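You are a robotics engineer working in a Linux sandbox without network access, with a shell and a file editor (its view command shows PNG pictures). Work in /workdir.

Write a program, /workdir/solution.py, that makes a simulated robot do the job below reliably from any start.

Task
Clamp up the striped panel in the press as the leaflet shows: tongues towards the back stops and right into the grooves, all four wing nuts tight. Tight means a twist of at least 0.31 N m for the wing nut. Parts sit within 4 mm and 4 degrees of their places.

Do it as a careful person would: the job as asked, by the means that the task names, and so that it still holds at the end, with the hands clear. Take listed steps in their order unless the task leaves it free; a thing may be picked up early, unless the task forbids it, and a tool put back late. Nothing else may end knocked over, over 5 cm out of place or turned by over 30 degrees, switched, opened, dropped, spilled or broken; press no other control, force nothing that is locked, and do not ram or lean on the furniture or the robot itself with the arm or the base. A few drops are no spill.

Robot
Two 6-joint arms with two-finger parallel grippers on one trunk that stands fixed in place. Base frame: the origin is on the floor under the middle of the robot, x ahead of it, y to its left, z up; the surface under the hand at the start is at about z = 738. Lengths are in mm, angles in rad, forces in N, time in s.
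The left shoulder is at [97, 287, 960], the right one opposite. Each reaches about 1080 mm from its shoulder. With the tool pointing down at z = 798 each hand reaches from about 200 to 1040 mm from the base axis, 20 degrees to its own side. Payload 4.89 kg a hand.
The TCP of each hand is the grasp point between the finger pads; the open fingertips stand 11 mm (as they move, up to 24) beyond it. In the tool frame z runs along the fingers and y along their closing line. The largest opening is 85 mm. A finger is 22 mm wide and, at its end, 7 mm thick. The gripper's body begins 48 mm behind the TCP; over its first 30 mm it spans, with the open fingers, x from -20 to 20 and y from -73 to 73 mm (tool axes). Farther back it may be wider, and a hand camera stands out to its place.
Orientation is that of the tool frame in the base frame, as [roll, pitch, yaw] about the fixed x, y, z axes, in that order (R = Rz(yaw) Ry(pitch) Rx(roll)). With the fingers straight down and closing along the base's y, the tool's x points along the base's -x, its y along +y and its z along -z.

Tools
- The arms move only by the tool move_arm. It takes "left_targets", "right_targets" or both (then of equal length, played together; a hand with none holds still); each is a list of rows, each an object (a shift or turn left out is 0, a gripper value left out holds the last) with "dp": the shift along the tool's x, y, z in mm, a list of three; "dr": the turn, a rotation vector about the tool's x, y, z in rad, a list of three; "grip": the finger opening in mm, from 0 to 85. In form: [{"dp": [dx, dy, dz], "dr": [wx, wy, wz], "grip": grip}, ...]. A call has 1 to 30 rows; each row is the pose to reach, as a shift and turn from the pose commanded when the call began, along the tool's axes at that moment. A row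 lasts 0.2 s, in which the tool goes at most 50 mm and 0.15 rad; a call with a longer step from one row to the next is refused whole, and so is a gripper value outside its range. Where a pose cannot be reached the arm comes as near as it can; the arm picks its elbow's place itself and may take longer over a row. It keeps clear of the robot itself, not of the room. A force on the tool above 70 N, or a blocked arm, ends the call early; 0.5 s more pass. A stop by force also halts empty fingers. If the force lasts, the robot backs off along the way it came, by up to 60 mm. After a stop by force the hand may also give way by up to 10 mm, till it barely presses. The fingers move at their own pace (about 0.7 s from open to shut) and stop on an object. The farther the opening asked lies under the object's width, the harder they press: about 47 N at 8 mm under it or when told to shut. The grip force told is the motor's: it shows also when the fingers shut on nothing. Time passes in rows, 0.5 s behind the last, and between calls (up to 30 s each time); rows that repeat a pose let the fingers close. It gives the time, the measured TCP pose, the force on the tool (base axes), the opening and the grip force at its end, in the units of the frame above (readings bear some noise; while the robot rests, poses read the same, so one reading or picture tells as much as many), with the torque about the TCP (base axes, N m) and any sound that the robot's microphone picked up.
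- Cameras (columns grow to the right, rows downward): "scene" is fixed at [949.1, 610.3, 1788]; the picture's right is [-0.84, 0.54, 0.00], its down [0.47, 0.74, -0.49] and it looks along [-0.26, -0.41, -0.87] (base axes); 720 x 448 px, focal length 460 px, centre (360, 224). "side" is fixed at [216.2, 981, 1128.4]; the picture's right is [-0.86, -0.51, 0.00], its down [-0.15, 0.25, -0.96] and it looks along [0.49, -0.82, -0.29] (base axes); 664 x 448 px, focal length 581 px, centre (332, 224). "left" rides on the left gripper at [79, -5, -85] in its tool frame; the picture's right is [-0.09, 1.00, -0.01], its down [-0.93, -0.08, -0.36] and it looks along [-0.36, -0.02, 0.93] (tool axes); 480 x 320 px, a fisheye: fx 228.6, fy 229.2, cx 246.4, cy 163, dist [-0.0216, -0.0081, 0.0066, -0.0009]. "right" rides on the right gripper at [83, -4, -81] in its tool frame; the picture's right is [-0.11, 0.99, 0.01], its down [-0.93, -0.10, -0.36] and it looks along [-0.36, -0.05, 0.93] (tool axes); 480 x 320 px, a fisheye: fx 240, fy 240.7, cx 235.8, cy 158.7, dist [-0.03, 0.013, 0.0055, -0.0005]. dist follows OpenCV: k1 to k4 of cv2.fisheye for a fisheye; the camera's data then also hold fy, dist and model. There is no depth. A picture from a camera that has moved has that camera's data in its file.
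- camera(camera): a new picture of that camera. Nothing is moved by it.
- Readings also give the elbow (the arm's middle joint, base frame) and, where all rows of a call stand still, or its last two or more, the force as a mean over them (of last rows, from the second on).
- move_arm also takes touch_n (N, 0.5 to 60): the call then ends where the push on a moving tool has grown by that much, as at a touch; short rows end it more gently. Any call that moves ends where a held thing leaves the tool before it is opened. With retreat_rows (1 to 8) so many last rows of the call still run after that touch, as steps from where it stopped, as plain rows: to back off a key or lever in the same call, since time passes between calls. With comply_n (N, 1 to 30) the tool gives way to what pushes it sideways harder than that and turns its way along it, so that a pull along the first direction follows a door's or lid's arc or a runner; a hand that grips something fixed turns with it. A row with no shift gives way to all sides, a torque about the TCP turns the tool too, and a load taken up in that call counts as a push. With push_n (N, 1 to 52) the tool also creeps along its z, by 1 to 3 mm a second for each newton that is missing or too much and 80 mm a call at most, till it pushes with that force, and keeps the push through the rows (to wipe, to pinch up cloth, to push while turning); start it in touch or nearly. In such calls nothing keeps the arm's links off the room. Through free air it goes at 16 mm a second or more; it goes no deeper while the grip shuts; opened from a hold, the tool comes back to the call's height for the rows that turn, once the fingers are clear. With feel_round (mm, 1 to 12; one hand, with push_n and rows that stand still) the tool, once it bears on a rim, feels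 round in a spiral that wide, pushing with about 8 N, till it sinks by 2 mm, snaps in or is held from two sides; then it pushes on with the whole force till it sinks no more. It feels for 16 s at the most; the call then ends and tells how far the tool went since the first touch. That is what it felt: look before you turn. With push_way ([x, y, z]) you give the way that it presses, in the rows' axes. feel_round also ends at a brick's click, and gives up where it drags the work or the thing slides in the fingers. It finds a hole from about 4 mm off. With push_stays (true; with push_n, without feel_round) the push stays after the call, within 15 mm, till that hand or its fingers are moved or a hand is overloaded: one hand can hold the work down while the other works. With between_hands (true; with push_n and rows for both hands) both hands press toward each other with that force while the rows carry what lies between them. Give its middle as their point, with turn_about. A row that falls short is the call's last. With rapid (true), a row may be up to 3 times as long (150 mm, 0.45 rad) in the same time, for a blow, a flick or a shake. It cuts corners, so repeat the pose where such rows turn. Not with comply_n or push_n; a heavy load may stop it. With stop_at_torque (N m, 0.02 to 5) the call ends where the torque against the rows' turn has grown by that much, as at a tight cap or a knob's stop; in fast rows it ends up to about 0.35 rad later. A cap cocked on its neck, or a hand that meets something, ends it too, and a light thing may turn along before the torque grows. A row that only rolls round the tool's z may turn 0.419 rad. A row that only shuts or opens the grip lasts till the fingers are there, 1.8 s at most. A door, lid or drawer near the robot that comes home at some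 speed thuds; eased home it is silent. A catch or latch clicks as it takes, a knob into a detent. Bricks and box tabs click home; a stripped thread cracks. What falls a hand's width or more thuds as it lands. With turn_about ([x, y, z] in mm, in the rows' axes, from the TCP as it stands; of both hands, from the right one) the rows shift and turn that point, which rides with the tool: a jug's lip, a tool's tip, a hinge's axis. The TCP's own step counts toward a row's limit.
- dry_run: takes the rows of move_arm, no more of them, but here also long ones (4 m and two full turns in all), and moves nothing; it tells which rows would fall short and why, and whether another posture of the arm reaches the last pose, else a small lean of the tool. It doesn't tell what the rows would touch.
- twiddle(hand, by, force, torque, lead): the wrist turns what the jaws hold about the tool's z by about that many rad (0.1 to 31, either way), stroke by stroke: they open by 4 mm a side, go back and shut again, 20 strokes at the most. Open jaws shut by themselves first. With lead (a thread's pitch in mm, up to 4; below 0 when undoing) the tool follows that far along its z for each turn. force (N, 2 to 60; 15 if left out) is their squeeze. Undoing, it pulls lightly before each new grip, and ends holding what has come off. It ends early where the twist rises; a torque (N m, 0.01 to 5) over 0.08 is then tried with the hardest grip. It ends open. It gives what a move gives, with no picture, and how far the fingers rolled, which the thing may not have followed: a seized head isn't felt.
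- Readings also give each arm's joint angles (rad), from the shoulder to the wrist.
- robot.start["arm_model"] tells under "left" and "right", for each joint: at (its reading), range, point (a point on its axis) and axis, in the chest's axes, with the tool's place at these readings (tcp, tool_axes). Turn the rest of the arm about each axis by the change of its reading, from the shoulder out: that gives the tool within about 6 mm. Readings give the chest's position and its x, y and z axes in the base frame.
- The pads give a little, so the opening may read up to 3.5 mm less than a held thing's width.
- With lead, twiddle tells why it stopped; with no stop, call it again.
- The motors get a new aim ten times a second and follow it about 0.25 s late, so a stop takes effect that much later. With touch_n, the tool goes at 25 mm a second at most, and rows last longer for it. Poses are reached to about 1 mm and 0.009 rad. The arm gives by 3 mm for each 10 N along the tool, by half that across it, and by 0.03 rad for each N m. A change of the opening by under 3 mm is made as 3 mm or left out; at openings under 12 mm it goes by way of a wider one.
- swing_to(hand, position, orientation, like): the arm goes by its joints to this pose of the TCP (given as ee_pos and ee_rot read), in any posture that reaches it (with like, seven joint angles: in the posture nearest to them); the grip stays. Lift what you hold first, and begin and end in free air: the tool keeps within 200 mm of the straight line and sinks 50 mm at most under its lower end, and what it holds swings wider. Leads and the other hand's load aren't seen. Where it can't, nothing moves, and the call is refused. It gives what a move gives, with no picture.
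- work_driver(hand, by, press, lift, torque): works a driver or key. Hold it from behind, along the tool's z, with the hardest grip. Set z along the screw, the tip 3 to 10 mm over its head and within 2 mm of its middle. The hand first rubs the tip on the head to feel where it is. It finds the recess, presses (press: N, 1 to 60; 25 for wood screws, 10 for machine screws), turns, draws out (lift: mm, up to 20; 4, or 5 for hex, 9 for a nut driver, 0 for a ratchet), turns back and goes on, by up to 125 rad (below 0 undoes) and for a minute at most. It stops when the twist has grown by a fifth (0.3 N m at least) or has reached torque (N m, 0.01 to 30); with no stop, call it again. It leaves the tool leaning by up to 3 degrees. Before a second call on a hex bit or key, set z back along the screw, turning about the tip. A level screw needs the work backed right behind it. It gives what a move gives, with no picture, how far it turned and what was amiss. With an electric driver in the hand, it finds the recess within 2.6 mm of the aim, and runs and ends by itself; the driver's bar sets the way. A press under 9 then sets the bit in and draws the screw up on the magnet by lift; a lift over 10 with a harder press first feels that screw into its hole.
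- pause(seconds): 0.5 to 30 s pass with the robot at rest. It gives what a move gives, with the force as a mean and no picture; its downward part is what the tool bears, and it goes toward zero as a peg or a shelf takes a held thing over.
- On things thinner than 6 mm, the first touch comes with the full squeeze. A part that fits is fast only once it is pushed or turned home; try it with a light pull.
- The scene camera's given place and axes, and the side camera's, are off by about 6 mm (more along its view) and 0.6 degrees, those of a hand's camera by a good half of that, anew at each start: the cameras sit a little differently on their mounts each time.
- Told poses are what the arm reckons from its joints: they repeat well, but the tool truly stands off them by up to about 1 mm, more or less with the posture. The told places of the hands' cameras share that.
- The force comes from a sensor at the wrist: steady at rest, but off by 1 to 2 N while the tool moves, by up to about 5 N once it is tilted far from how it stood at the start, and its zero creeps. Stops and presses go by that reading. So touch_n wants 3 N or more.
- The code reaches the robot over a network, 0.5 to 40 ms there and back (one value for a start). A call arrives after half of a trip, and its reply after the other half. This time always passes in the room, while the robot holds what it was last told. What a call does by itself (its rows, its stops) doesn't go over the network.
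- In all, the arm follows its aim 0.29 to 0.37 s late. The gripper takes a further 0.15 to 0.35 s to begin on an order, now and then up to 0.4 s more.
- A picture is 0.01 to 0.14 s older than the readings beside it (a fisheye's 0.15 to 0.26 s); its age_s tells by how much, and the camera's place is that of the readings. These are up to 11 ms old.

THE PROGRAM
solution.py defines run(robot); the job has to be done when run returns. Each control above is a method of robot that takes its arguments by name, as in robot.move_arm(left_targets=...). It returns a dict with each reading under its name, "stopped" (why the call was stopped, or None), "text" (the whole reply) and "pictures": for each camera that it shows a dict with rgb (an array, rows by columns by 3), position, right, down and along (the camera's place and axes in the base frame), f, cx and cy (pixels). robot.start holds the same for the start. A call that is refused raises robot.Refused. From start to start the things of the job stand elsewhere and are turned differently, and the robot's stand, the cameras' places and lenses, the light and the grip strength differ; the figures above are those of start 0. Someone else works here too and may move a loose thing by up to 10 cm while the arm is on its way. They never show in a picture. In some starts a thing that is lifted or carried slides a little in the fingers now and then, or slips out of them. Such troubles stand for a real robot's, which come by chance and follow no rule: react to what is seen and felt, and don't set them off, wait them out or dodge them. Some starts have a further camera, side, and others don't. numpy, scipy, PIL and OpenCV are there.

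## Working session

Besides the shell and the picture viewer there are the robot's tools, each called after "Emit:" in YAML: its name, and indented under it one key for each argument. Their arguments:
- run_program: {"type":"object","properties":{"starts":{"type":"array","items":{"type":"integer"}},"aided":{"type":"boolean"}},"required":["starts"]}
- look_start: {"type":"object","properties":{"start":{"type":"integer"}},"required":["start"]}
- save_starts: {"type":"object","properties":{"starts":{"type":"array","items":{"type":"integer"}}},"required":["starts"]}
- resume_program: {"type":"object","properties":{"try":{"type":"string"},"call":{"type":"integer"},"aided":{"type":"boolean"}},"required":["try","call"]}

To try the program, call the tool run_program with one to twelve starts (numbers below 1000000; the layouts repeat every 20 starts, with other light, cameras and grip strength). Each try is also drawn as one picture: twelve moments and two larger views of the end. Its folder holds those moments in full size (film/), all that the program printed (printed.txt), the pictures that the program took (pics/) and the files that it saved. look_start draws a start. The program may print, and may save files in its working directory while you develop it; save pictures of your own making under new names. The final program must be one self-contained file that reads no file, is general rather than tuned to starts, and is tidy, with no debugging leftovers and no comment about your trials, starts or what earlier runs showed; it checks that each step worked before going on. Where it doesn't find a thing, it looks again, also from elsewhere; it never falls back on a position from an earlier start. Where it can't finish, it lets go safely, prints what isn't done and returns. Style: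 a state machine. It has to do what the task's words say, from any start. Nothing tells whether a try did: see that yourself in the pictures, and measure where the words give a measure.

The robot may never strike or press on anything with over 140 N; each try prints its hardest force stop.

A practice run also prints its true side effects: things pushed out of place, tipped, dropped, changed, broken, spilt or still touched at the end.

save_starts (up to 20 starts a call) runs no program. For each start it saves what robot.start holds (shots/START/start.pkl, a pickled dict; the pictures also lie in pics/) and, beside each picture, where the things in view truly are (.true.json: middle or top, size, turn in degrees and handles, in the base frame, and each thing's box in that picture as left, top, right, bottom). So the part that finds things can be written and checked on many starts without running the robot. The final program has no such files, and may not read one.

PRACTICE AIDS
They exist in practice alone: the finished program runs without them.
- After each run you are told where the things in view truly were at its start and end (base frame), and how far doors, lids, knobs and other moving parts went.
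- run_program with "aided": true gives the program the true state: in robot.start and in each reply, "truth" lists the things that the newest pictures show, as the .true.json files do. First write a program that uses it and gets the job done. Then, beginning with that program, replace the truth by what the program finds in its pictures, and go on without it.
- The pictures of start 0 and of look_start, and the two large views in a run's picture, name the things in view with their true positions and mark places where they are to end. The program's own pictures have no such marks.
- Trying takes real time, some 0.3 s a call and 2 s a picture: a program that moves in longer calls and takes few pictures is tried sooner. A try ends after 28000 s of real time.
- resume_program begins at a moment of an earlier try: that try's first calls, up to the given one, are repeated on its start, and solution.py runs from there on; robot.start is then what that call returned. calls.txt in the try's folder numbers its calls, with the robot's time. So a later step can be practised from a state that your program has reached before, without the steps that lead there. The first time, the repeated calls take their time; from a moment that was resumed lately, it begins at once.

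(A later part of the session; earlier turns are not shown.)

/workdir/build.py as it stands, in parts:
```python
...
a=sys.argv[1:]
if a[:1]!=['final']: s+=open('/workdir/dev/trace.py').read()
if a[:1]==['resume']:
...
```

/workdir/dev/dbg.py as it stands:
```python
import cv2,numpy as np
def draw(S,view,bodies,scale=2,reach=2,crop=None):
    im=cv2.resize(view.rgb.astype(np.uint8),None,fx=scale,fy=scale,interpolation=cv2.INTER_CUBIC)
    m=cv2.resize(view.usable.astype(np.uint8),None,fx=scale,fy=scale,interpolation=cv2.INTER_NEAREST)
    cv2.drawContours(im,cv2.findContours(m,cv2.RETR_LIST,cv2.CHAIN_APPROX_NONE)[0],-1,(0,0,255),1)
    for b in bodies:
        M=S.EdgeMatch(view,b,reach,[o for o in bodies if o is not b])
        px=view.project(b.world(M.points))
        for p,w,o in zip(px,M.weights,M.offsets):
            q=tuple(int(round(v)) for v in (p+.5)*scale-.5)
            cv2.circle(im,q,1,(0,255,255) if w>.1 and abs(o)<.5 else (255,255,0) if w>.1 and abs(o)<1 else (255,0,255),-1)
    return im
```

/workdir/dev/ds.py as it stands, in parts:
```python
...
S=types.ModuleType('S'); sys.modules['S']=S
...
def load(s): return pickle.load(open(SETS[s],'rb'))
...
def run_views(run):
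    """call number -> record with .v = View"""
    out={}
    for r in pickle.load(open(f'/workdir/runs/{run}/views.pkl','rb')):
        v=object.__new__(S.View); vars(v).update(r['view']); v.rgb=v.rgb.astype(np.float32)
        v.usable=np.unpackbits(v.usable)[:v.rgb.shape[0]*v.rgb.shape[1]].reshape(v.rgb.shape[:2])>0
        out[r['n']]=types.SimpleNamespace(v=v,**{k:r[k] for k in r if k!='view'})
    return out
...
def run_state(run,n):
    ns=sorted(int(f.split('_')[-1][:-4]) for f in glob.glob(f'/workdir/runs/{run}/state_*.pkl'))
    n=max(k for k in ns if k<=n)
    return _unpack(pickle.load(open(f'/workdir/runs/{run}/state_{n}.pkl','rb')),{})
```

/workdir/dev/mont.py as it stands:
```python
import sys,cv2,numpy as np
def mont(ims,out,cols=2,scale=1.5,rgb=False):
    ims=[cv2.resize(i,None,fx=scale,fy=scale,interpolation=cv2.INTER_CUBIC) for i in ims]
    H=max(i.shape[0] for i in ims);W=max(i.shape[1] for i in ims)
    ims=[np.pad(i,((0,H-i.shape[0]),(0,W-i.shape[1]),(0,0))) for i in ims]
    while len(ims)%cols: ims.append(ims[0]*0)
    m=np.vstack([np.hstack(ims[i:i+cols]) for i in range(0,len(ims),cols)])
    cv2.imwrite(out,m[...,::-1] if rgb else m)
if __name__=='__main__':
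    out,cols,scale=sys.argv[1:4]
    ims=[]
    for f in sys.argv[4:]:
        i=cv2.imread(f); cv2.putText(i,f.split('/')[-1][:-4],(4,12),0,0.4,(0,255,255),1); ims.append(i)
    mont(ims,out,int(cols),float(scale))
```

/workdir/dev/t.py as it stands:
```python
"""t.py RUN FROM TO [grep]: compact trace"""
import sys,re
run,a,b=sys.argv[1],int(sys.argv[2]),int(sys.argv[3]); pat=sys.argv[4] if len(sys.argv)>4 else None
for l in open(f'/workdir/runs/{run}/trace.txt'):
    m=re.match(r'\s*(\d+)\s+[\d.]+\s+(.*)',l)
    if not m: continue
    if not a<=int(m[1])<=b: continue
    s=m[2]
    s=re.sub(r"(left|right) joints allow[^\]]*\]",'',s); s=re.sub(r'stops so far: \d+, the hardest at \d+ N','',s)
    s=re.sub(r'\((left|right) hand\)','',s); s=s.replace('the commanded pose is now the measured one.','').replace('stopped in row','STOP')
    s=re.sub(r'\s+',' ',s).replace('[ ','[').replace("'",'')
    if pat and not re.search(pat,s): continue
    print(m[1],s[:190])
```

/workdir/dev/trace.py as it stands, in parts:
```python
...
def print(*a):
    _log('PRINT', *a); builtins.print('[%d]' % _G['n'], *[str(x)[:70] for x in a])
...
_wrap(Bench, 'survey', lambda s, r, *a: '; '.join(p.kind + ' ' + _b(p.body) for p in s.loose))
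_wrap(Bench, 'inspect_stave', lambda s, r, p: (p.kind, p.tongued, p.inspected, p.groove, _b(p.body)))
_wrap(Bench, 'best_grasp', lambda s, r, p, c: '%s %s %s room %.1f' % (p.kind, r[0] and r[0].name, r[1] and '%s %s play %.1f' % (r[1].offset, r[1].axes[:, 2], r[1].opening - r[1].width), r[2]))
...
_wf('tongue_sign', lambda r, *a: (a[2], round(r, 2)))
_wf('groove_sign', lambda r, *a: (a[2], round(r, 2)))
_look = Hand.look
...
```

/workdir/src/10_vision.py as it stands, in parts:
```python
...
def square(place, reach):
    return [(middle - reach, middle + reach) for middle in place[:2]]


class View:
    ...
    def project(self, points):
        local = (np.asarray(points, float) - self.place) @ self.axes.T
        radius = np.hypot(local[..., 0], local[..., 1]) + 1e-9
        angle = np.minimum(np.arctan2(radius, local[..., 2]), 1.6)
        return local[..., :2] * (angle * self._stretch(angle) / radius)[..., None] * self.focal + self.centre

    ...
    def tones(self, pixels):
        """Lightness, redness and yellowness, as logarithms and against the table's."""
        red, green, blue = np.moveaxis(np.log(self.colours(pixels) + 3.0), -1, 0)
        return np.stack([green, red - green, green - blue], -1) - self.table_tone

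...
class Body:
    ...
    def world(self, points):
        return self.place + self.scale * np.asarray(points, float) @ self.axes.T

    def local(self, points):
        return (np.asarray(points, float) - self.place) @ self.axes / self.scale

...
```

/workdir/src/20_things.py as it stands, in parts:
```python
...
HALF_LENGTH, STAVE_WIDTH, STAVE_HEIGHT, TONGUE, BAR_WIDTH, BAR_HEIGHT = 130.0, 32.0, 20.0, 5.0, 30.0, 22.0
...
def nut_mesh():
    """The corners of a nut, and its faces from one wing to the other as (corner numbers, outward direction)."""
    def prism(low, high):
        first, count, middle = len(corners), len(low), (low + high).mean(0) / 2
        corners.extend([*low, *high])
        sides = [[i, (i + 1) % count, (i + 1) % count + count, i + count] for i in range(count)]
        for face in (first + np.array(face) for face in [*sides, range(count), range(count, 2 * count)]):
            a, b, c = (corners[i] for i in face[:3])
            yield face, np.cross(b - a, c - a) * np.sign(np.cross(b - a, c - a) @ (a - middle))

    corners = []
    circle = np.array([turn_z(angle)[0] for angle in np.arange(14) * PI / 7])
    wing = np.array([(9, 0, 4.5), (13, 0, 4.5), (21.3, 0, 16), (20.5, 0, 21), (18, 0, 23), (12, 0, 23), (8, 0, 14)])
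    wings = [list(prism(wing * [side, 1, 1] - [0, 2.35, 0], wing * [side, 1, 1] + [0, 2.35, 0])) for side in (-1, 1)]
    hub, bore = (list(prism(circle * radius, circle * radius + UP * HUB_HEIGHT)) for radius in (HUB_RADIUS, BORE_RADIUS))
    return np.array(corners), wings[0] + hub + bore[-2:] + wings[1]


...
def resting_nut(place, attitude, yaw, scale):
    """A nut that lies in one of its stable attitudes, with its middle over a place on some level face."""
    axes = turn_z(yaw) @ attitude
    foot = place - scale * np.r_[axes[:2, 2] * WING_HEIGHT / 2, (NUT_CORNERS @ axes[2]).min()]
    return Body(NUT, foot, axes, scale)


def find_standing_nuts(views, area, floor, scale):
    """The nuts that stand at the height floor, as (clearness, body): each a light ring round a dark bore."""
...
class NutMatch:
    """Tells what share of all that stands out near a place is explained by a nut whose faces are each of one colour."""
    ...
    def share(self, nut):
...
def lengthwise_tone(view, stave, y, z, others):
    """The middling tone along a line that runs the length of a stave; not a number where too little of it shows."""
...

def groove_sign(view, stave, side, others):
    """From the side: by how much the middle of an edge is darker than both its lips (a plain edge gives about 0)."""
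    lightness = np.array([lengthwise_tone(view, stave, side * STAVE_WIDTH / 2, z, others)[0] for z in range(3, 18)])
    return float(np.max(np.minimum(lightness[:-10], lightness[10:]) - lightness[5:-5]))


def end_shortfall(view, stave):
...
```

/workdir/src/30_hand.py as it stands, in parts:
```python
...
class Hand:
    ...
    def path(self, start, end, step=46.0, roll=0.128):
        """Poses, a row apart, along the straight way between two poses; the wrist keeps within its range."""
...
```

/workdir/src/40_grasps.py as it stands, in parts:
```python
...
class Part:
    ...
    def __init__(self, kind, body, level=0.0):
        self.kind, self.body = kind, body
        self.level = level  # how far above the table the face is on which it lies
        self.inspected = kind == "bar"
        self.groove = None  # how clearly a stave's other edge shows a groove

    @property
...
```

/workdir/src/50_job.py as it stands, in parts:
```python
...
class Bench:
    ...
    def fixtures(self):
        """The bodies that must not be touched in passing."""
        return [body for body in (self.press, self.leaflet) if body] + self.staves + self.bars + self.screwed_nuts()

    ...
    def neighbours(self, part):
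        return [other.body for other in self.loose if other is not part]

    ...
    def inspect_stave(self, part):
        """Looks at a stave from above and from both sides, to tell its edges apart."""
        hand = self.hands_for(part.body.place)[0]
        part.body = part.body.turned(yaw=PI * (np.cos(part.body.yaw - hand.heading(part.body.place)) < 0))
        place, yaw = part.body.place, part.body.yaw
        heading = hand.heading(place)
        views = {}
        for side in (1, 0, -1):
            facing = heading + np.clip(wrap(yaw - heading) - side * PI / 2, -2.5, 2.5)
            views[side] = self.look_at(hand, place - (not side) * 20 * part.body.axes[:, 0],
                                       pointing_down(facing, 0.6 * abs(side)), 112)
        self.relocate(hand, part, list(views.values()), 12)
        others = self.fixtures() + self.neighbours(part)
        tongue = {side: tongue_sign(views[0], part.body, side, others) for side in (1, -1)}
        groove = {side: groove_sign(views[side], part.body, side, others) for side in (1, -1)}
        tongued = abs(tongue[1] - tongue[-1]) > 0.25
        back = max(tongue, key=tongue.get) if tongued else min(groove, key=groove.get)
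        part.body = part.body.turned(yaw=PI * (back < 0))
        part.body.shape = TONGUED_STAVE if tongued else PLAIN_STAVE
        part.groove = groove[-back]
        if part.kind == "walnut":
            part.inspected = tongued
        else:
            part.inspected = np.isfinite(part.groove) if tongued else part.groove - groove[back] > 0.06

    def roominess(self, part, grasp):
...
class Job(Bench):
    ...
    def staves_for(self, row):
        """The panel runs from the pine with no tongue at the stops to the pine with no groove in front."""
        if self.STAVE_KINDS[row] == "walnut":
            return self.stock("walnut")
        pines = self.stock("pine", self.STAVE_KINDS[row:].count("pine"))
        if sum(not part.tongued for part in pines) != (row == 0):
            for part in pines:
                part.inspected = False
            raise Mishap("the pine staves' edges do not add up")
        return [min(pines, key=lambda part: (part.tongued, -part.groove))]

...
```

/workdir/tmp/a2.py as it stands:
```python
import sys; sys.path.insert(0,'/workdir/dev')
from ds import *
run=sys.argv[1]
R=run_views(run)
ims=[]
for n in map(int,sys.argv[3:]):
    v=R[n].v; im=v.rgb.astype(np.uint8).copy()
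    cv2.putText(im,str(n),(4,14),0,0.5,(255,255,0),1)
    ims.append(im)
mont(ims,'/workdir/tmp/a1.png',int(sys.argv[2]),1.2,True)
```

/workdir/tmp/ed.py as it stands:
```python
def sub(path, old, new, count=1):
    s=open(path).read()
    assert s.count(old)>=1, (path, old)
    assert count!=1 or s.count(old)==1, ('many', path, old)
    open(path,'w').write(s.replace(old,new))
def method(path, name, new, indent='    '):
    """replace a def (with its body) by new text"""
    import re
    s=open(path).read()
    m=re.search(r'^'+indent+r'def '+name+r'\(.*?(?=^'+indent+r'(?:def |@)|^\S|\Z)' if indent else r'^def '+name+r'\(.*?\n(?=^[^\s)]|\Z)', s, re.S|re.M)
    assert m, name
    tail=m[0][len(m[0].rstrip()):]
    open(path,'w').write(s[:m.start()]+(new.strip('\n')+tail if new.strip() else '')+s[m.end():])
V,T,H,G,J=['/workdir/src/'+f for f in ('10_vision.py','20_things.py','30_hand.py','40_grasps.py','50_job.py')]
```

View /workdir/tmp/a1.png

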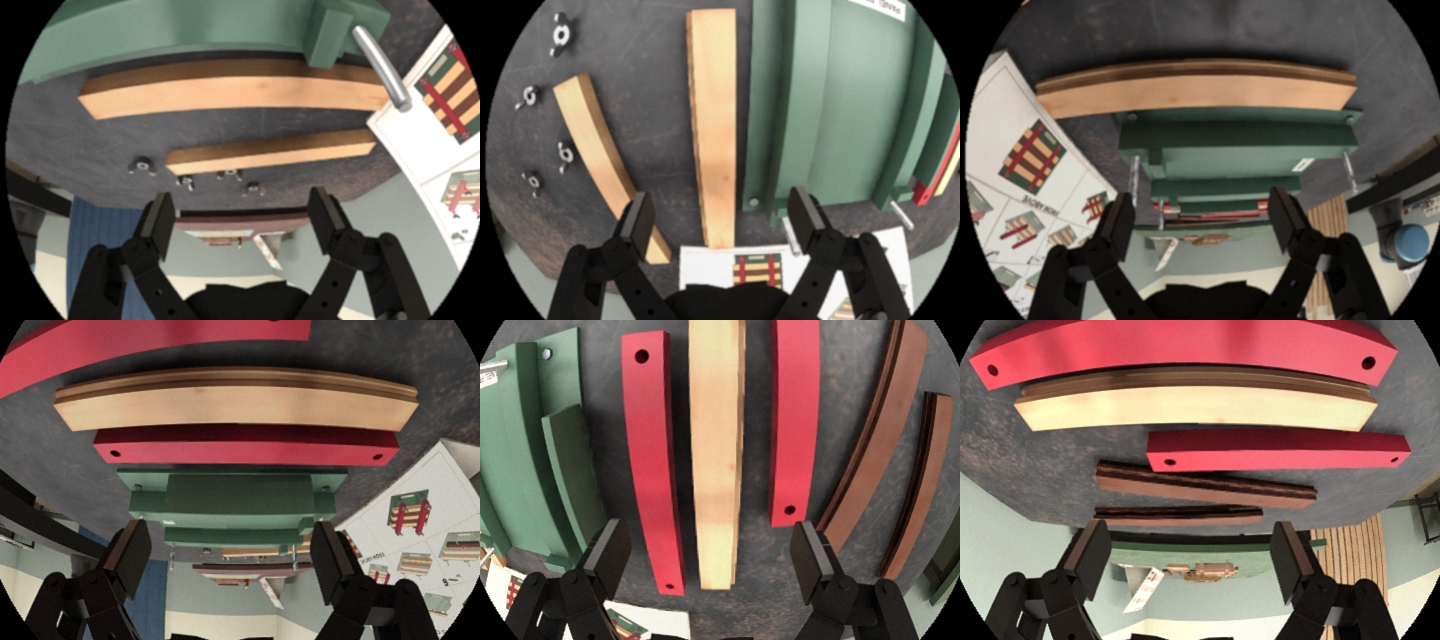

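```bash
cd /workdir/tmp; cat > g1.py <<'E'
import sys,re; sys.path.insert(0,'/workdir/dev')
from ds import *
out=[]
for d in sorted(glob.glob('/workdir/runs/0[23]*_start*')):
    run=d.split('/')[-1]
    if not os.path.exists(d+'/views.pkl') or not os.path.exists(d+'/trace.txt'): continue
    L=[l for l in open(d+'/trace.txt') if ' inspect_stave ' in l]
    if not L: continue
    R=run_views(run)
    for l in L:
        n=int(l.split()[0])
        if 'pine' not in l: continue
        try: job=run_state(run,n)
        except Exception as e: print(run,e); continue
        pos=np.array(re.search(r"'\[(.*?)\]",l)[1].split(),float)
        part=min(job.loose,key=lambda p:np.linalg.norm((p.body.place-job.press.place)@job.press.axes-pos))
        V=[R[k].v for k in sorted(R) if k<=n][-3:]
        others=job.fixtures()+job.neighbours(part)
        for v in (V[0],V[2]):
            side=int(np.sign(part.body.local(v.place)[1]))
            if side>0 and part.tongued: continue
            zs=np.arange(-3,23.1,0.5)
            prof=np.array([S.lengthwise_tone(v,part.body,side*16,z,others) for z in zs])
            e=part.body.local(v.place)
            out.append(dict(run=run,n=n,side=side,tongued=part.tongued,groove=part.groove,prof=prof,elev=np.degrees(np.arctan2(e[2]-10,abs(e[1])-16)),dist=np.hypot(e[2]-10,abs(e[1])-16),place=part.body.place))
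pickle.dump(out,open('prof.pkl','wb')); print(len(out))
E
python3 g1.py; cat > g2.py <<'E'
import pickle,numpy as np,cv2
O=pickle.load(open('prof.pkl','rb')); zs=np.arange(-3,23.1,0.5)
import collections
by=collections.defaultdict(list)
for o in O:
    if o['tongued']: by[o['run']].append(o)
    else: o['lab']='groove' if o['side']<0 else 'plain'
for r,l in by.items():
    m=max(l,key=lambda o:o['groove']*(-1 if r=='034_start102' else 1))
    for o in l: o['lab']='groove' if np.linalg.norm(o['place']-m['place'])<5 else 'plain'
pickle.dump(O,open('prof.pkl','wb'))
im=np.full((600,1200,3),255,np.uint8); rng=np.random.default_rng(0)
for o in O:
    p=o['prof'][:,0]; p=p-np.nanmean(p[(zs>=15.5)&(zs<=17.5)])
    x=(zs+3)*22+(600 if o['lab']=='plain' else 0); y=300-p*220; ok=np.isfinite(y)
    cv2.polylines(im,[np.c_[x,y][ok].astype(np.int32)],False,tuple(int(c) for c in rng.integers(0,200,3)),3 if int(o['run'].split('start')[1])%20==2 and o['tongued'] else 1)
for z in (0,6,14,20):
    for k in (0,600): cv2.line(im,((z+3)*22+k,0),((z+3)*22+k,600),(0,0,0))
cv2.imwrite('a1.png',im)
print(np.percentile([o['elev'] for o in O],[0,10,50,90,100]),np.percentile([o['dist'] for o in O],[0,10,50,90,100]))
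E
python3 g2.py
```

```text
148
[49.23149046 50.16461787 52.2607003  54.28394331 56.62417308] [137.32394292 142.95752633 156.14302765 170.01240277 177.11049985]
```

View /workdir/tmp/a1.png

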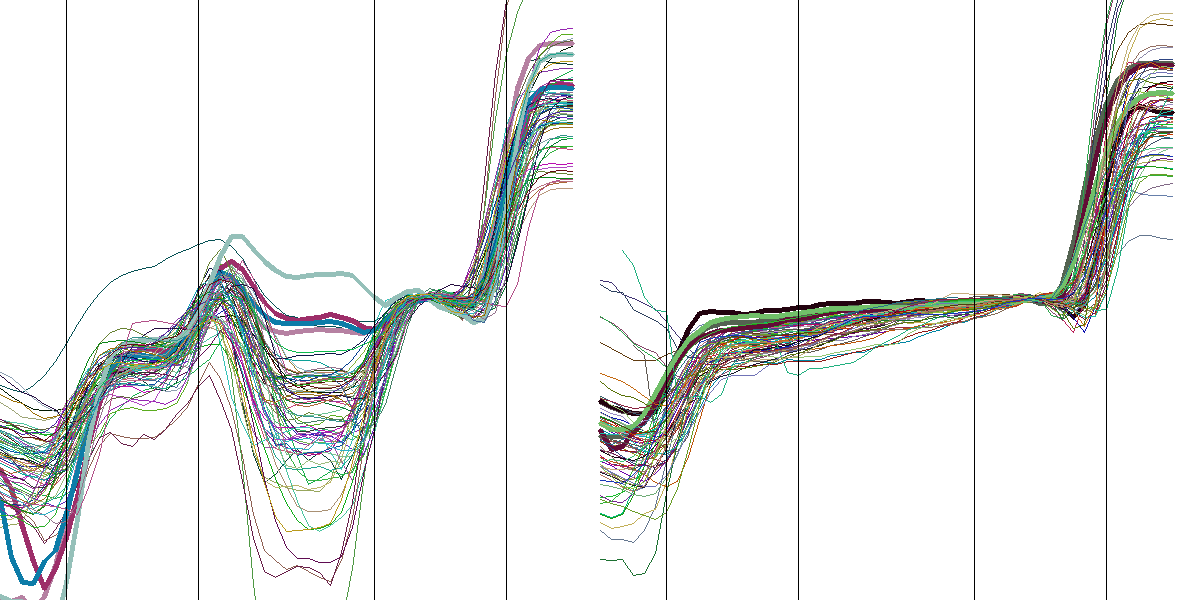

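```bash
cd /workdir/tmp; python3 - <<'E'
import pickle,numpy as np
O=pickle.load(open('prof.pkl','rb')); zs=np.arange(-3,23.1,0.5)
for lab in ('groove','plain'):
    v=[]
    for o in O:
        if o['lab']==lab:
            p=o['prof'][(zs>=5)&(zs<=16),0]; v.append(np.max(np.maximum.accumulate(p)-p))
    print(lab,np.round(np.sort(v),2))
E
```

```text
groove [0.26 0.26 0.27 0.3  0.31 0.31 0.35 0.36 0.36 0.37 0.38 0.39 0.4  0.4
 0.4  0.41 0.42 0.45 0.46 0.46 0.46 0.47 0.47 0.48 0.5  0.5  0.51 0.51
 0.52 0.53 0.54 0.55 0.57 0.58 0.59 0.59 0.59 0.6  0.62 0.62 0.63 0.63
 0.64 0.65 0.66 0.66 0.67 0.67 0.69 0.72 0.74 0.74 0.74 0.77 0.78 0.79
 0.79 0.8  0.8  0.81 0.82 0.83 0.84 0.84 0.86 0.87 0.9  0.95 0.95 0.97
 0.97 0.99 1.06 1.8 ]
plain [0.   0.   0.   0.   0.   0.   0.   0.   0.   0.   0.   0.   0.   0.
 0.   0.   0.   0.   0.   0.   0.   0.   0.   0.   0.   0.   0.   0.
 0.   0.   0.   0.   0.   0.   0.   0.   0.   0.   0.   0.   0.01 0.01
 0.01 0.01 0.01 0.01 0.01 0.01 0.01 0.01 0.01 0.01 0.01 0.01 0.01 0.01
 0.01 0.01 0.01 0.01 0.01 0.02 0.02 0.02 0.02 0.02 0.02 0.02 0.02 0.02
 0.02 0.03 0.03 0.15]
```

```bash
cd /workdir; python3 dev/t.py 034_start106 520 540; echo; python3 dev/t.py 034_start101 318 330;  python3 dev/t.py 034_start101 505 700 'STATE|PRINT|identify|best_grasp|survey|best_fit'
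```

```text
520 . r 2 [104.24 -75.22 105.68] F [-0.6 0.8 0.5] Tz 0.0 gap 23.6 
521 . r 10 {stop_at_torque: 0.23666666666666664} [104.85 -75.83 105.48] F [2. 0.4 0.2] Tz 0.04 gap 23.9 
521 stroke back right adv 3.14 half turns 6.53 twist 0.00
522 . r 1 [104.85 -75.83 105.58] F [0. 1. 0.4] Tz 0.0 gap 54.0 
523 . r 10 [104.52 -75.37 105.88] F [-0.5 0.9 0.3] Tz 0.0 gap 53.6 
524 . r 1 [104.5 -75.47 104.98] F [-0.6 0.6 0.5] Tz 0.0 gap 54.0 
525 . r 2 [104.5 -75.47 104.98] F [-0.8 0.6 0.5] Tz 0.0 gap 23.9 
526 . r 2 [104.52 -75.37 105.08] F [0. 0.7 0. ] Tz 0.01 gap 23.9 
527 . r 6 {stop_at_torque: 0.23666666666666664} [104.53 -75.27 104.98] F [-0.3 3.4 0.3] Tz 0.04 gap 23.9 
527 stroke back right adv 1.47 half turns 7.00 twist 0.00
528 . r 1 [104.52 -75.37 104.98] F [-0.2 0.7 0.4] Tz -0.01 gap 54.0 
529 . r 1 [104.63 -75.28 144.58] F [-0.9 0.5 -0.4] Tz 0.0 gap 54.0 
529 STATE start_nut
529 best_grasp nut None None room -inf
529 best_grasp nut right [5.16 -0. 28.43] [-0.48 0. -0.88] play 12.0 room 4.0
530 . r 19 [210.69 -429.71 115.08] F [0.6 -0.7 2.1] Tz 0.07 gap 84.7 
531 best_fit [216.1 -427.12 -0.86] -115.1 sup 0.87 moved [-0.36 1.36 0. ]
532 . r 1 [210.7 -429.61 115.08] F [0.7 -1. 2.1] Tz 0.09 gap 30.4 
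533 . r 10 [189.46 -421.42 89.78] F [1. -1. 2.] Tz 0.1 gap 30.4 right hand out of reach, approached as far as the arm can: row 6 (row 6: joint 3 at its end (1 is at the shoul
533 PRINT Trouble: the right arm was stopped: out of reach.
533 STATE recover
534 . r 4 {touch_n: 12} [189.08 -421.26 101.68] F [1.3 -0.9 1.8] Tz 0.11 gap 30.4 
535 . r 12 {touch_n: 25} [172.88 -413.2 155.18] F [0.7 -1. 1.9] Tz 0.09 gap 30.4 
535 STATE find_bearings
536 . r 25 [7.09 45.6 184.88] F [0. 0.6 0.4] Tz 0.01 gap 85.1 
537 best_fit [64.3 0.68 32.79] -80.8 sup 0.90 moved [0. -0.82 0. ]
537 best_fit [34.41 0.77 32.79] -80.8 sup 1.00 moved [0. -0.81 0. ]
537 best_fit [4.63 0.85 32.79] -80.8 sup 0.88 moved [-0. -0.67 0. ]
537 best_fit [-25.18 0.94 32.79] -80.8 sup 1.00 moved [0. -0.57 0. ]
537 best_fit [-54.97 1.02 32.79] -80.8 sup 1.00 moved [-0. -0.45 0. ]
537 check_panel [[0.0, 0.9], [0.5, 0.9], [-0.2, 0.7], [0.5, 0.6], [-0.5, 0.5]]
538 . r 17 [-356.12 -381.85 353.38] F [-0.3 1. -0.2] Tz 0.0 gap 85.1 
539 . l 12 [55.34 287.67 352.68] F [0.6 -0.1 0.4] Tz -0.02 gap 85.1 
540 . l 4 [58.36 287.57 351.88] F [0.5 0.3 0.2] Tz -0.03 gap 85.1 

318 . r 6 [-67.18 -382.9 114.7 ] F [0.2 0.2 0.5] Tz 0.0 gap 85.2 
319 best_fit [-67. -382.4 0.19] 141.8 sup 0.98 moved [-0.92 -0.36 0. ]
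320 . r 1 [-67.18 -382.9 114.7 ] F [0.7 0.2 0.5] Tz -0.01 gap 30.8 
321 . r 7 [-66.71 -382.71 56.5 ] F [0. -0.1 1.1] Tz 0.01 gap 30.8 
322 best_fit [-66.94 -382.7 0.19] 141.7 sup 0.92 moved [-0.2 0.24 0. ]
323 . r 8 {touch_n: 8} [-66.74 -382.52 26.2 ] F [0.2 0.4 0.8] Tz 0.0 gap 30.8 
324 . r 2 [-66.84 -382.54 26.1 ] F [0. 0.5 0.7] Tz -0.01 gap 30.8 
325 best_fit [-66.62 -382.92 0.19] 141.0 sup 0.90 moved [-0.4 0.05 0. ]
326 . r 2 [-66.84 -382.54 26.2 ] F [0.2 0.5 1. ] Tz 0.0 gap 18.4 
327 . r 3 [-66.6 -383.3 86. ] F [0.2 0.2 -0.5] Tz -0.01 gap 18.4 
328 . r 12 [-138.25 -257.06 86.3 ] F [0.3 -0.1 0.2] Tz -0.01 gap 0.0 STOP 4 : the held thing left the tool; the commanded pose is now the measured one
328 PRINT Trouble: the nut slipped out of the fingers.
328 STATE recover
329 . r 4 {touch_n: 12} [-138.33 -257.18 98.3 ] F [0.5 0. -0.1] Tz -0.01 gap 0.0 
330 . r 12 {touch_n: 25} [-138.73 -257.25 154.8 ] F [0. 0.3 -0.1] Tz -0.02 gap 0.0 
330 STATE find_bearings
508 STATE start_nut
508 best_grasp nut right [0. 0. 26.09] [0. 0. -1.] play 12.0 room 4.0
511 best_fit [134.44 -329.18 0.19] -139.6 sup 0.95 moved [-0.97 -0.66 0. ]
514 best_fit [134.73 -328.89 0.19] -139.7 sup 0.89 moved [-0.42 0.05 0. ]
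517 best_fit [134.68 -328.73 0.19] -138.4 sup 0.88 moved [-0.09 -0.15 0. ]
520 PRINT Trouble: the nut slipped out of the fingers.
520 STATE recover
522 STATE find_bearings
524 best_fit [66.89 -0.62 35.1 ] -100.6 sup 1.00 moved [0. -0.46 0. ]
524 best_fit [35.87 -0.52 35.1 ] -100.6 sup 0.99 moved [-0. -0.45 0. ]
524 best_fit [5.04 -0.41 35.1 ] -100.5 sup 1.00 moved [0. -0.25 0. ]
524 best_fit [-25.92 -0.3 35.1 ] -100.5 sup 0.92 moved [0. -0.18 0. ]
524 best_fit [-56.89 -0.19 35.1 ] -100.6 sup 1.00 moved [-0. -0.13 0. ]
543 survey nut [120.13 -248.08 22.28] 80.8; nut [-9.73 -448.5 0. ] 146.1
543 STATE sort_nuts
549 identify_nut [-9.15 -449.52 0.19] 135.5 tilt 0 share 0.56
549 STATE sort_nuts
556 identify_nut [120.81 -248.03 22.47] 109.3 tilt 180 share 0.59
556 best_grasp nut right [0. -3. -2.84] [0. 0.43 0.9 ] play 14.0 room 4.0
564 PRINT Trouble: the nut is not where it was seen.
564 STATE recover
566 STATE find_bearings
568 best_fit [66.78 -0.62 35.1 ] -100.6 sup 1.00 moved [-0. -0.57 0. ]
568 best_fit [35.76 -0.52 35.1 ] -100.5 sup 0.97 moved [0. -0.57 0. ]
568 best_fit [4.87 -0.41 35.1 ] -100.6 sup 1.00 moved [0. -0.42 0. ]
568 best_fit [-26.09 -0.3 35.1 ] -100.6 sup 0.96 moved [-0. -0.36 0. ]
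568 best_fit [-57.03 -0.19 35.1 ] -100.6 sup 1.00 moved [-0. -0.27 0. ]
586 survey nut [-10.21 -448.48 0. ] 147.7; nut [119.7 -247.68 22.28] 80.4
586 STATE sort_nuts
592 identify_nut [-9.08 -449.45 0.19] 137.0 tilt 0 share 0.56
592 STATE sort_nuts
599 identify_nut [120.84 -248.06 22.47] 107.1 tilt 180 share 0.61
599 best_grasp nut right [0. -3. -2.84] [0. 0.43 0.9 ] play 14.0 room 4.0
609 PRINT Trouble: the nut has another width than it seemed to have.
609 STATE recover
611 STATE find_bearings
613 best_fit [66.63 -0.62 35.1 ] -100.6 sup 1.00 moved [-0. -0.72 0. ]
613 best_fit [35.62 -0.51 35.1 ] -100.5 sup 0.96 moved [0. -0.71 0. ]
613 best_fit [4.77 -0.41 35.1 ] -100.6 sup 1.00 moved [0. -0.53 0. ]
613 best_fit [-26.15 -0.3 35.1 ] -100.6 sup 0.91 moved [-0. -0.42 0. ]
613 best_fit [-57.08 -0.19 35.1 ] -100.6 sup 1.00 moved [0. -0.32 0. ]
665 survey nut [-10.19 -449.26 0. ] 145.6; nut [116.07 -249.88 22.28] 157.5
665 STATE sort_nuts
671 identify_nut [-8.91 -449.8 0.19] 135.3 tilt 0 share 0.56
671 STATE sort_nuts
678 identify_nut [116.39 -249.97 22.47] -144.0 tilt 180 share 0.55
678 best_grasp nut right [-0. 3. -2.84] [0. -0.43 0.9 ] play 14.0 room 4.0
689 PRINT Trouble: the nut slipped out of the fingers.
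689 STATE recover
689 STATE find_bearings
691 best_fit [66.4 -0.62 35.1 ] -100.6 sup 1.00 moved [0. -0.96 0. ]
691 best_fit [35.44 -0.51 35.1 ] -100.6 sup 0.82 moved [0. -0.9 0. ]
691 best_fit [4.67 -0.41 35.1 ] -100.5 sup 1.00 moved [0. -0.63 0. ]
691 best_fit [-26.21 -0.3 35.1 ] -100.5 sup 0.80 moved [-0. -0.49 0. ]
691 best_fit [-57.13 -0.19 35.1 ] -100.5 sup 0.96 moved [-0. -0.37 0. ]
```

```bash
cd /workdir/tmp; cat > e.py <<'E'
from ed import *
method(T,'groove_sign','''
def groove_sign(view, stave, side, others):
    """From the side: the most by which an edge darkens upwards; a plain edge gives about 0, a groove over 0.2."""
    lightness = np.array([lengthwise_tone(view, stave, side * STAVE_WIDTH / 2, z, others)[0] for z in np.arange(5, 16.1, 0.5)])
    return float(np.max(np.maximum.accumulate(lightness) - lightness))
''','')
sub(J,'''        part.groove = groove[-back]
        if part.kind == "walnut":
            part.inspected = tongued
        else:
            part.inspected = np.isfinite(part.groove) if tongued else part.groove - groove[back] > 0.06
''','''        part.grooved = groove[-back] > 0.17
        if part.kind == "walnut":
            part.inspected = tongued
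        elif tongued:
            part.inspected = part.grooved or groove[-back] < 0.08
        else:
            part.inspected = part.grooved and groove[back] < groove[-back] / 2
''')
sub(G,'''        self.groove = None  # how clearly a stave's other edge shows a groove
''','''        self.grooved = False
''')
sub(J,'''        if sum(not part.tongued for part in pines) != (row == 0):''','''        if sum(not part.tongued for part in pines) != (row == 0) or sum(not part.grooved for part in pines) != 1:''')
sub(J,'''(part.tongued, -part.groove)''','''(part.tongued, not part.grooved)''')
sub('/workdir/dev/trace.py','p.groove,','p.grooved,')
E
python3 e.py; cd ..; python3 dev/t.py 034_start101 549 566;python3 dev/t.py 034_start101 599 610; python3 dev/t.py 034_start101 678 760 'STATE|PRINT|identify|best_grasp|survey'; cd tmp; python3 a2.py 034_start101 3 552 554 556 558 561 564 607 686 678
```

```text
549 identify_nut [-9.15 -449.52 0.19] 135.5 tilt 0 share 0.56
549 STATE sort_nuts
550 . r 30 [121.04 -247.83 114.6 ] F [1.3 0.1 0.2] Tz 0.0 gap 85.2 
551 . r 1 [120.94 -247.84 114.6 ] F [1.6 0.3 0. ] Tz -0.01 gap 85.2 
553 . r 17 [179.71 -236.25 130.4 ] F [0.9 -0.1 -0.5] Tz -0.02 gap 85.2 
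555 . r 17 [120.72 -247.78 115.4 ] F [0.8 -0.3 0.6] Tz 0.0 gap 85.2 
556 identify_nut [120.81 -248.03 22.47] 109.3 tilt 180 share 0.59
556 best_grasp nut right [0. -3. -2.84] [0. 0.43 0.9 ] play 14.0 room 4.0
557 . r 19 [118.86 -249.24 115.1 ] F [1.8 -0.6 -0.1] Tz 0.01 gap 85.2 
559 . r 1 [118.86 -249.24 115. ] F [2. -0.7 -0.1] Tz 0.02 gap 55.2 
560 . r 7 [118.9 -248.93 54.9 ] F [2. -0.4 0. ] Tz 0.02 gap 55.2 
562 . r 8 {touch_n: 8} [118.42 -249.63 25.1 ] F [2. -0.4 -0.2] Tz 0.02 gap 55.2 
563 . r 2 [118.44 -249.73 25. ] F [1.9 -0.5 0.1] Tz 0.02 gap 55.2 
564 PRINT Trouble: the nut is not where it was seen.
564 STATE recover
565 . r 4 {touch_n: 12} [118.24 -249.76 36.9 ] F [1.9 0.2 -0.8] Tz -0.03 gap 55.2 
566 . r 24 {touch_n: 25} [117.78 -250.05 155.4 ] F [1.6 -0.4 -0.7] Tz 0.0 gap 55.2 
566 STATE find_bearings
599 identify_nut [120.84 -248.06 22.47] 107.1 tilt 180 share 0.61
599 best_grasp nut right [0. -3. -2.84] [0. 0.43 0.9 ] play 14.0 room 4.0
600 . r 19 [118.52 -249.1 114.8 ] F [2.4 -0.4 -0.1] Tz 0.02 gap 85.2 
602 . r 1 [118.52 -249.1 114.8 ] F [2.4 -0.8 -0.4] Tz 0.04 gap 55.2 
603 . r 7 [118.6 -248.98 54.8 ] F [2.2 -0.5 -0.4] Tz 0.02 gap 55.2 
605 . r 8 {touch_n: 8} [118.67 -249.89 25.7 ] F [2.5 -0.1 -0.8] Tz 0.02 gap 55.2 
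606 . r 2 [118.57 -249.9 25.5 ] F [2.6 -0.2 -0.8] Tz 0.03 gap 55.2 
608 . r 2 [118.06 -249.9 26.8 ] F [3.1 0.2 2.9] Tz -0.02 gap 18.0 
609 . r 1 [117.94 -250.33 25.2 ] F [2.2 -0.2 0. ] Tz 0.01 gap 54.8 
609 PRINT Trouble: the nut has another width than it seemed to have.
609 STATE recover
610 . r 4 {touch_n: 12} [117.87 -250.54 37.4 ] F [2.4 -0.5 -0.6] Tz 0.02 gap 54.8 
678 identify_nut [116.39 -249.97 22.47] -144.0 tilt 180 share 0.55
678 best_grasp nut right [-0. 3. -2.84] [0. -0.43 0.9 ] play 14.0 room 4.0
689 PRINT Trouble: the nut slipped out of the fingers.
689 STATE recover
689 STATE find_bearings
710 survey nut [-293.48 -206.62 8.97] -123.4; nut [-9.96 -448.91 0. ] 149.3
710 STATE sort_nuts
716 identify_nut [-9.04 -449.3 0.19] 137.7 tilt 0 share 0.54
716 STATE sort_nuts
723 identify_nut [-294.36 -210.12 9.33] -126.8 tilt 90 share 0.73
723 best_grasp nut right [5.33 15.07 18.5 ] [-0.3 -0.85 -0.43] play 14.0 room 4.0
745 identify_nut [-284.7 0.68 0. ] 166.9 tilt 0 share 0.51
745 STATE start_nut
745 best_grasp nut right [0. 0. 26.09] [0. 0. -1.] play 12.0 room 4.0
```

View /workdir/tmp/a1.png

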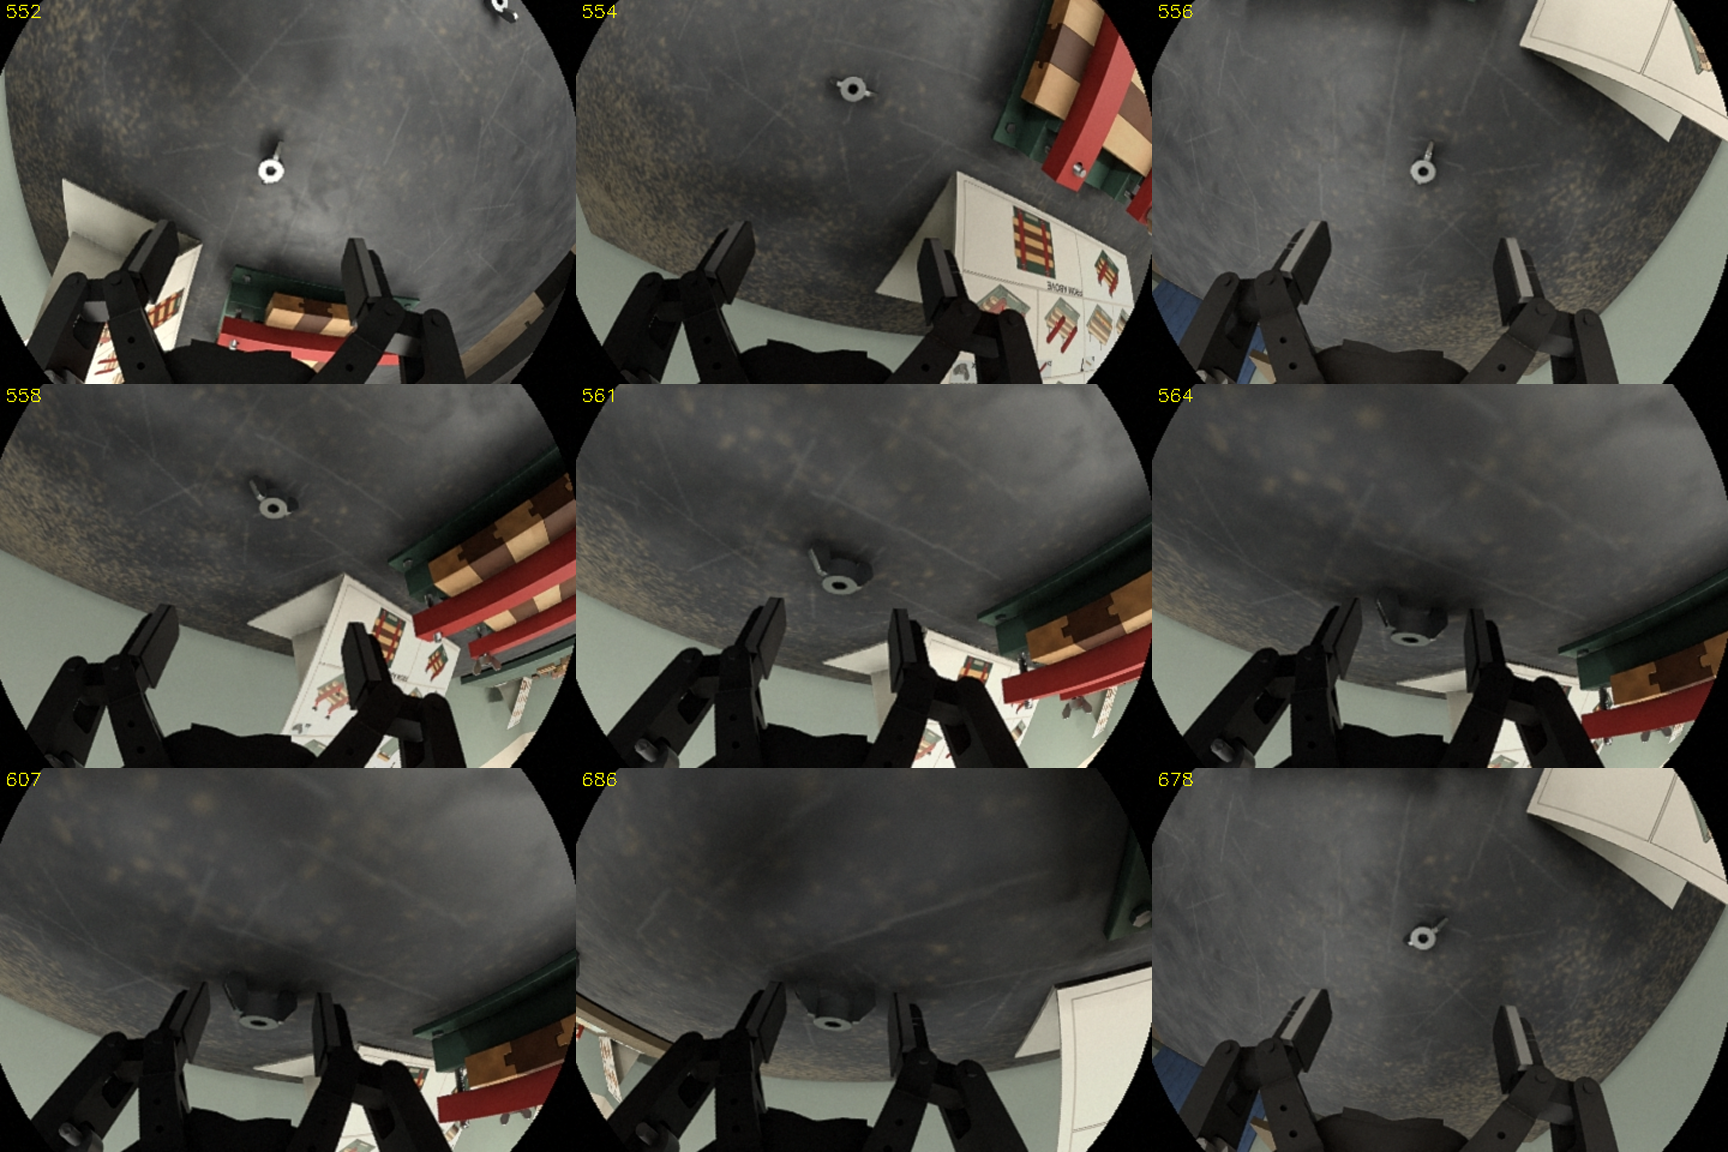

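```bash
cd /workdir/tmp; cat > u1.py <<'E'
import sys,re; sys.path.insert(0,'/workdir/dev')
from ds import *
run='034_start101'
R=run_views(run); job=run_state(run,549); press=job.right.press
for ns,p in (((552,554,556),[120.8,-248.0]),((595,597,599),[120.8,-248.0]),((674,676,678),[116.4,-250.0]),((558,),[120.8,-248.0]),((561,),[120.8,-248.0]),((564,),[120.8,-248.0])):
    V=[R[k].v for k in ns]
    place=job.press.place+job.press.axes@[*p,0]; place[2]=press.place[2]
    M=S.NutMatch(V,place+S.UP*12)
    yaws=np.arange(0,180,10)
    B=[S.resting_nut(place,S.UPSIDE_DOWN,np.radians(y),press.scale) for y in yaws]
    print(ns); print(np.array([M.share(b) for b in B]))
    pts=np.array([(s*x,y,z) for s in (-1,1) for x,z in ((12,4.5),(14.5,6.6),(17,10),(19.5,13.5)) for y in (-1,1)])
    print(np.array([np.mean([v.tones(v.project(b.world(pts)))[...,0].mean() for v in V]) for b in B]))
    print([(round(c,2),round(np.degrees(b.yaw))) for c,b in S.find_standing_nuts(V,S.square(place,32),place[2]+11*press.scale,press.scale)])
E
python3 u1.py
```

```text
(552, 554, 556)
[0.39 0.39 0.39 0.4  0.42 0.41 0.4  0.41 0.56 0.57 0.58 0.59 0.57 0.54 0.54 0.52 0.52 0.52]
[-0.06 -0.07 -0.09 -0.1  -0.12 -0.15 -0.15  0.04  0.09 -0.25 -0.31 -0.27 -0.22 -0.16 -0.1  -0.08 -0.07 -0.06]
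[(np.float32(1.73), 78)]
(595, 597, 599)
[0.38 0.4  0.39 0.4  0.42 0.41 0.4  0.4  0.57 0.57 0.59 0.6  0.59 0.56 0.56 0.53 0.54 0.54]
[-0.13 -0.15 -0.16 -0.16 -0.18 -0.22 -0.23 -0.05  0.02 -0.33 -0.41 -0.35 -0.3  -0.24 -0.18 -0.15 -0.13 -0.13]
[(np.float32(1.75), 81)]
(674, 676, 678)
[0.38 0.39 0.4  0.45 0.46 0.43 0.42 0.41 0.5  0.5  0.53 0.52 0.51 0.5  0.49 0.5  0.5  0.49]
[-0.28 -0.33 -0.31 -0.15 -0.11 -0.33 -0.34 -0.3  -0.29 -0.31 -0.32 -0.3  -0.27 -0.23 -0.21 -0.2  -0.2  -0.23]
[(np.float32(1.8), 117)]
(558,)
[0.27 0.27 0.27 0.29 0.32 0.36 0.41 0.43 0.43 0.37 0.34 0.58 0.56 0.55 0.54 0.54 0.53 0.52]
[-0.08 -0.08 -0.12 -0.17 -0.25 -0.29 -0.3  -0.15 -0.25 -0.61 -0.67 -0.6  -0.56 -0.55 -0.5  -0.42 -0.27 -0.12]
[(np.float32(1.71), 21)]
(561,)
[0.16 0.15 0.16 0.2  0.23 0.3  0.35 0.34 0.34 0.27 0.23 0.39 0.39 0.39 0.37 0.36 0.35 0.34]
[-0.52 -0.94 -0.83 -0.41 -0.36 -0.5  -0.58 -0.35 -0.2  -0.44 -0.56 -0.55 -0.56 -0.57 -0.54 -0.46 -0.32 -0.25]
[(np.float32(1.35), 30)]
(564,)
[0.02 0.01 0.02 0.03 0.04 0.07 0.08 0.09 0.07 0.06 0.07 0.12 0.12 0.12 0.13 0.12 0.11 0.09]
[-0.82 -0.99 -1.   -0.77 -0.79 -0.84 -0.89 -0.7  -0.53 -0.36 -0.34 -0.44 -0.62 -0.74 -0.86 -0.82 -0.86 -0.83]
[]
```

```bash
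cd /workdir/tmp; cat > e.py <<'E'
from ed import *
sub(T,'wings[0] + hub + bore[-2:] + wings[1]','wings[0] + bore[-2:] + hub + bore[-2:] + wings[1]')
E
python3 e.py; python3 u1.py; ls /workdir/tmp/*.py; grep -l "019_" /workdir/tmp/*.py
```

```text
(552, 554, 556)
[0.57 0.58 0.58 0.59 0.61 0.6  0.58 0.59 0.61 0.62 0.64 0.64 0.62 0.6  0.59 0.58 0.58 0.57]
[-0.06 -0.07 -0.09 -0.1  -0.12 -0.15 -0.15  0.04  0.09 -0.25 -0.31 -0.27 -0.22 -0.16 -0.1  -0.08 -0.07 -0.06]
[(np.float32(1.73), 78)]
(595, 597, 599)
[0.57 0.59 0.58 0.59 0.62 0.6  0.59 0.6  0.62 0.62 0.64 0.65 0.64 0.61 0.61 0.58 0.59 0.59]
[-0.13 -0.15 -0.16 -0.16 -0.18 -0.22 -0.23 -0.05  0.02 -0.33 -0.41 -0.35 -0.3  -0.24 -0.18 -0.15 -0.13 -0.13]
[(np.float32(1.75), 81)]
(674, 676, 678)
[0.53 0.53 0.54 0.6  0.61 0.58 0.57 0.55 0.54 0.54 0.56 0.56 0.55 0.54 0.53 0.53 0.53 0.52]
[-0.28 -0.33 -0.31 -0.15 -0.11 -0.33 -0.34 -0.3  -0.29 -0.31 -0.32 -0.3  -0.27 -0.23 -0.21 -0.2  -0.2  -0.23]
[(np.float32(1.8), 117)]
(558,)
[0.47 0.48 0.47 0.5  0.53 0.57 0.62 0.64 0.64 0.58 0.55 0.58 0.56 0.55 0.54 0.54 0.53 0.52]
[-0.08 -0.08 -0.12 -0.17 -0.25 -0.29 -0.3  -0.15 -0.25 -0.61 -0.67 -0.6  -0.56 -0.55 -0.5  -0.42 -0.27 -0.12]
[(np.float32(1.71), 21)]
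(561,)
[0.29 0.28 0.29 0.33 0.37 0.43 0.48 0.48 0.48 0.41 0.36 0.39 0.39 0.39 0.37 0.36 0.35 0.34]
[-0.52 -0.94 -0.83 -0.41 -0.36 -0.5  -0.58 -0.35 -0.2  -0.44 -0.56 -0.55 -0.56 -0.57 -0.54 -0.46 -0.32 -0.25]
[(np.float32(1.35), 30)]
(564,)
[0.04 0.03 0.04 0.05 0.06 0.08 0.1  0.11 0.09 0.09 0.09 0.12 0.12 0.12 0.13 0.12 0.11 0.09]
[-0.82 -0.99 -1.   -0.77 -0.79 -0.84 -0.89 -0.7  -0.53 -0.36 -0.34 -0.44 -0.62 -0.74 -0.86 -0.82 -0.86 -0.83]
[]
/workdir/tmp/a.py
/workdir/tmp/a1.py
/workdir/tmp/a2.py
/workdir/tmp/a3.py
/workdir/tmp/a4.py
/workdir/tmp/a5.py
/workdir/tmp/a6.py
/workdir/tmp/a7.py
/workdir/tmp/a8.py
/workdir/tmp/a9.py
/workdir/tmp/c1.py
/workdir/tmp/c2.py
/workdir/tmp/c3.py
/workdir/tmp/chaos.py
/workdir/tmp/droop.py
/workdir/tmp/e.py
/workdir/tmp/e1.py
/workdir/tmp/e2.py
/workdir/tmp/e3.py
/workdir/tmp/e4.py
/workdir/tmp/e5.py
/workdir/tmp/e6.py
/workdir/tmp/ed.py
/workdir/tmp/f1.py
/workdir/tmp/g1.py
/workdir/tmp/g2.py
/workdir/tmp/l1.py
/workdir/tmp/m1.py
/workdir/tmp/n1.py
/workdir/tmp/n2.py
/workdir/tmp/n3.py
/workdir/tmp/n4.py
/workdir/tmp/n5.py
/workdir/tmp/n6.py
/workdir/tmp/n7.py
/workdir/tmp/r1.py
/workdir/tmp/s1.py
/workdir/tmp/s2.py
/workdir/tmp/s3.py
/workdir/tmp/sol_x6.py
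/workdir/tmp/t1.py
/workdir/tmp/t2.py
/workdir/tmp/t3.py
/workdir/tmp/t4.py
/workdir/tmp/tr.py
/workdir/tmp/tr2.py
/workdir/tmp/u1.py
/workdir/tmp/v.py
/workdir/tmp/v1.py
/workdir/tmp/v2.py
/workdir/tmp/x1.py
/workdir/tmp/x10.py
/workdir/tmp/x2.py
/workdir/tmp/x3.py
/workdir/tmp/x4.py
/workdir/tmp/x5.py
/workdir/tmp/x6.py
/workdir/tmp/x7.py
/workdir/tmp/x8.py
/workdir/tmp/x9.py
/workdir/tmp/xlib.py
```

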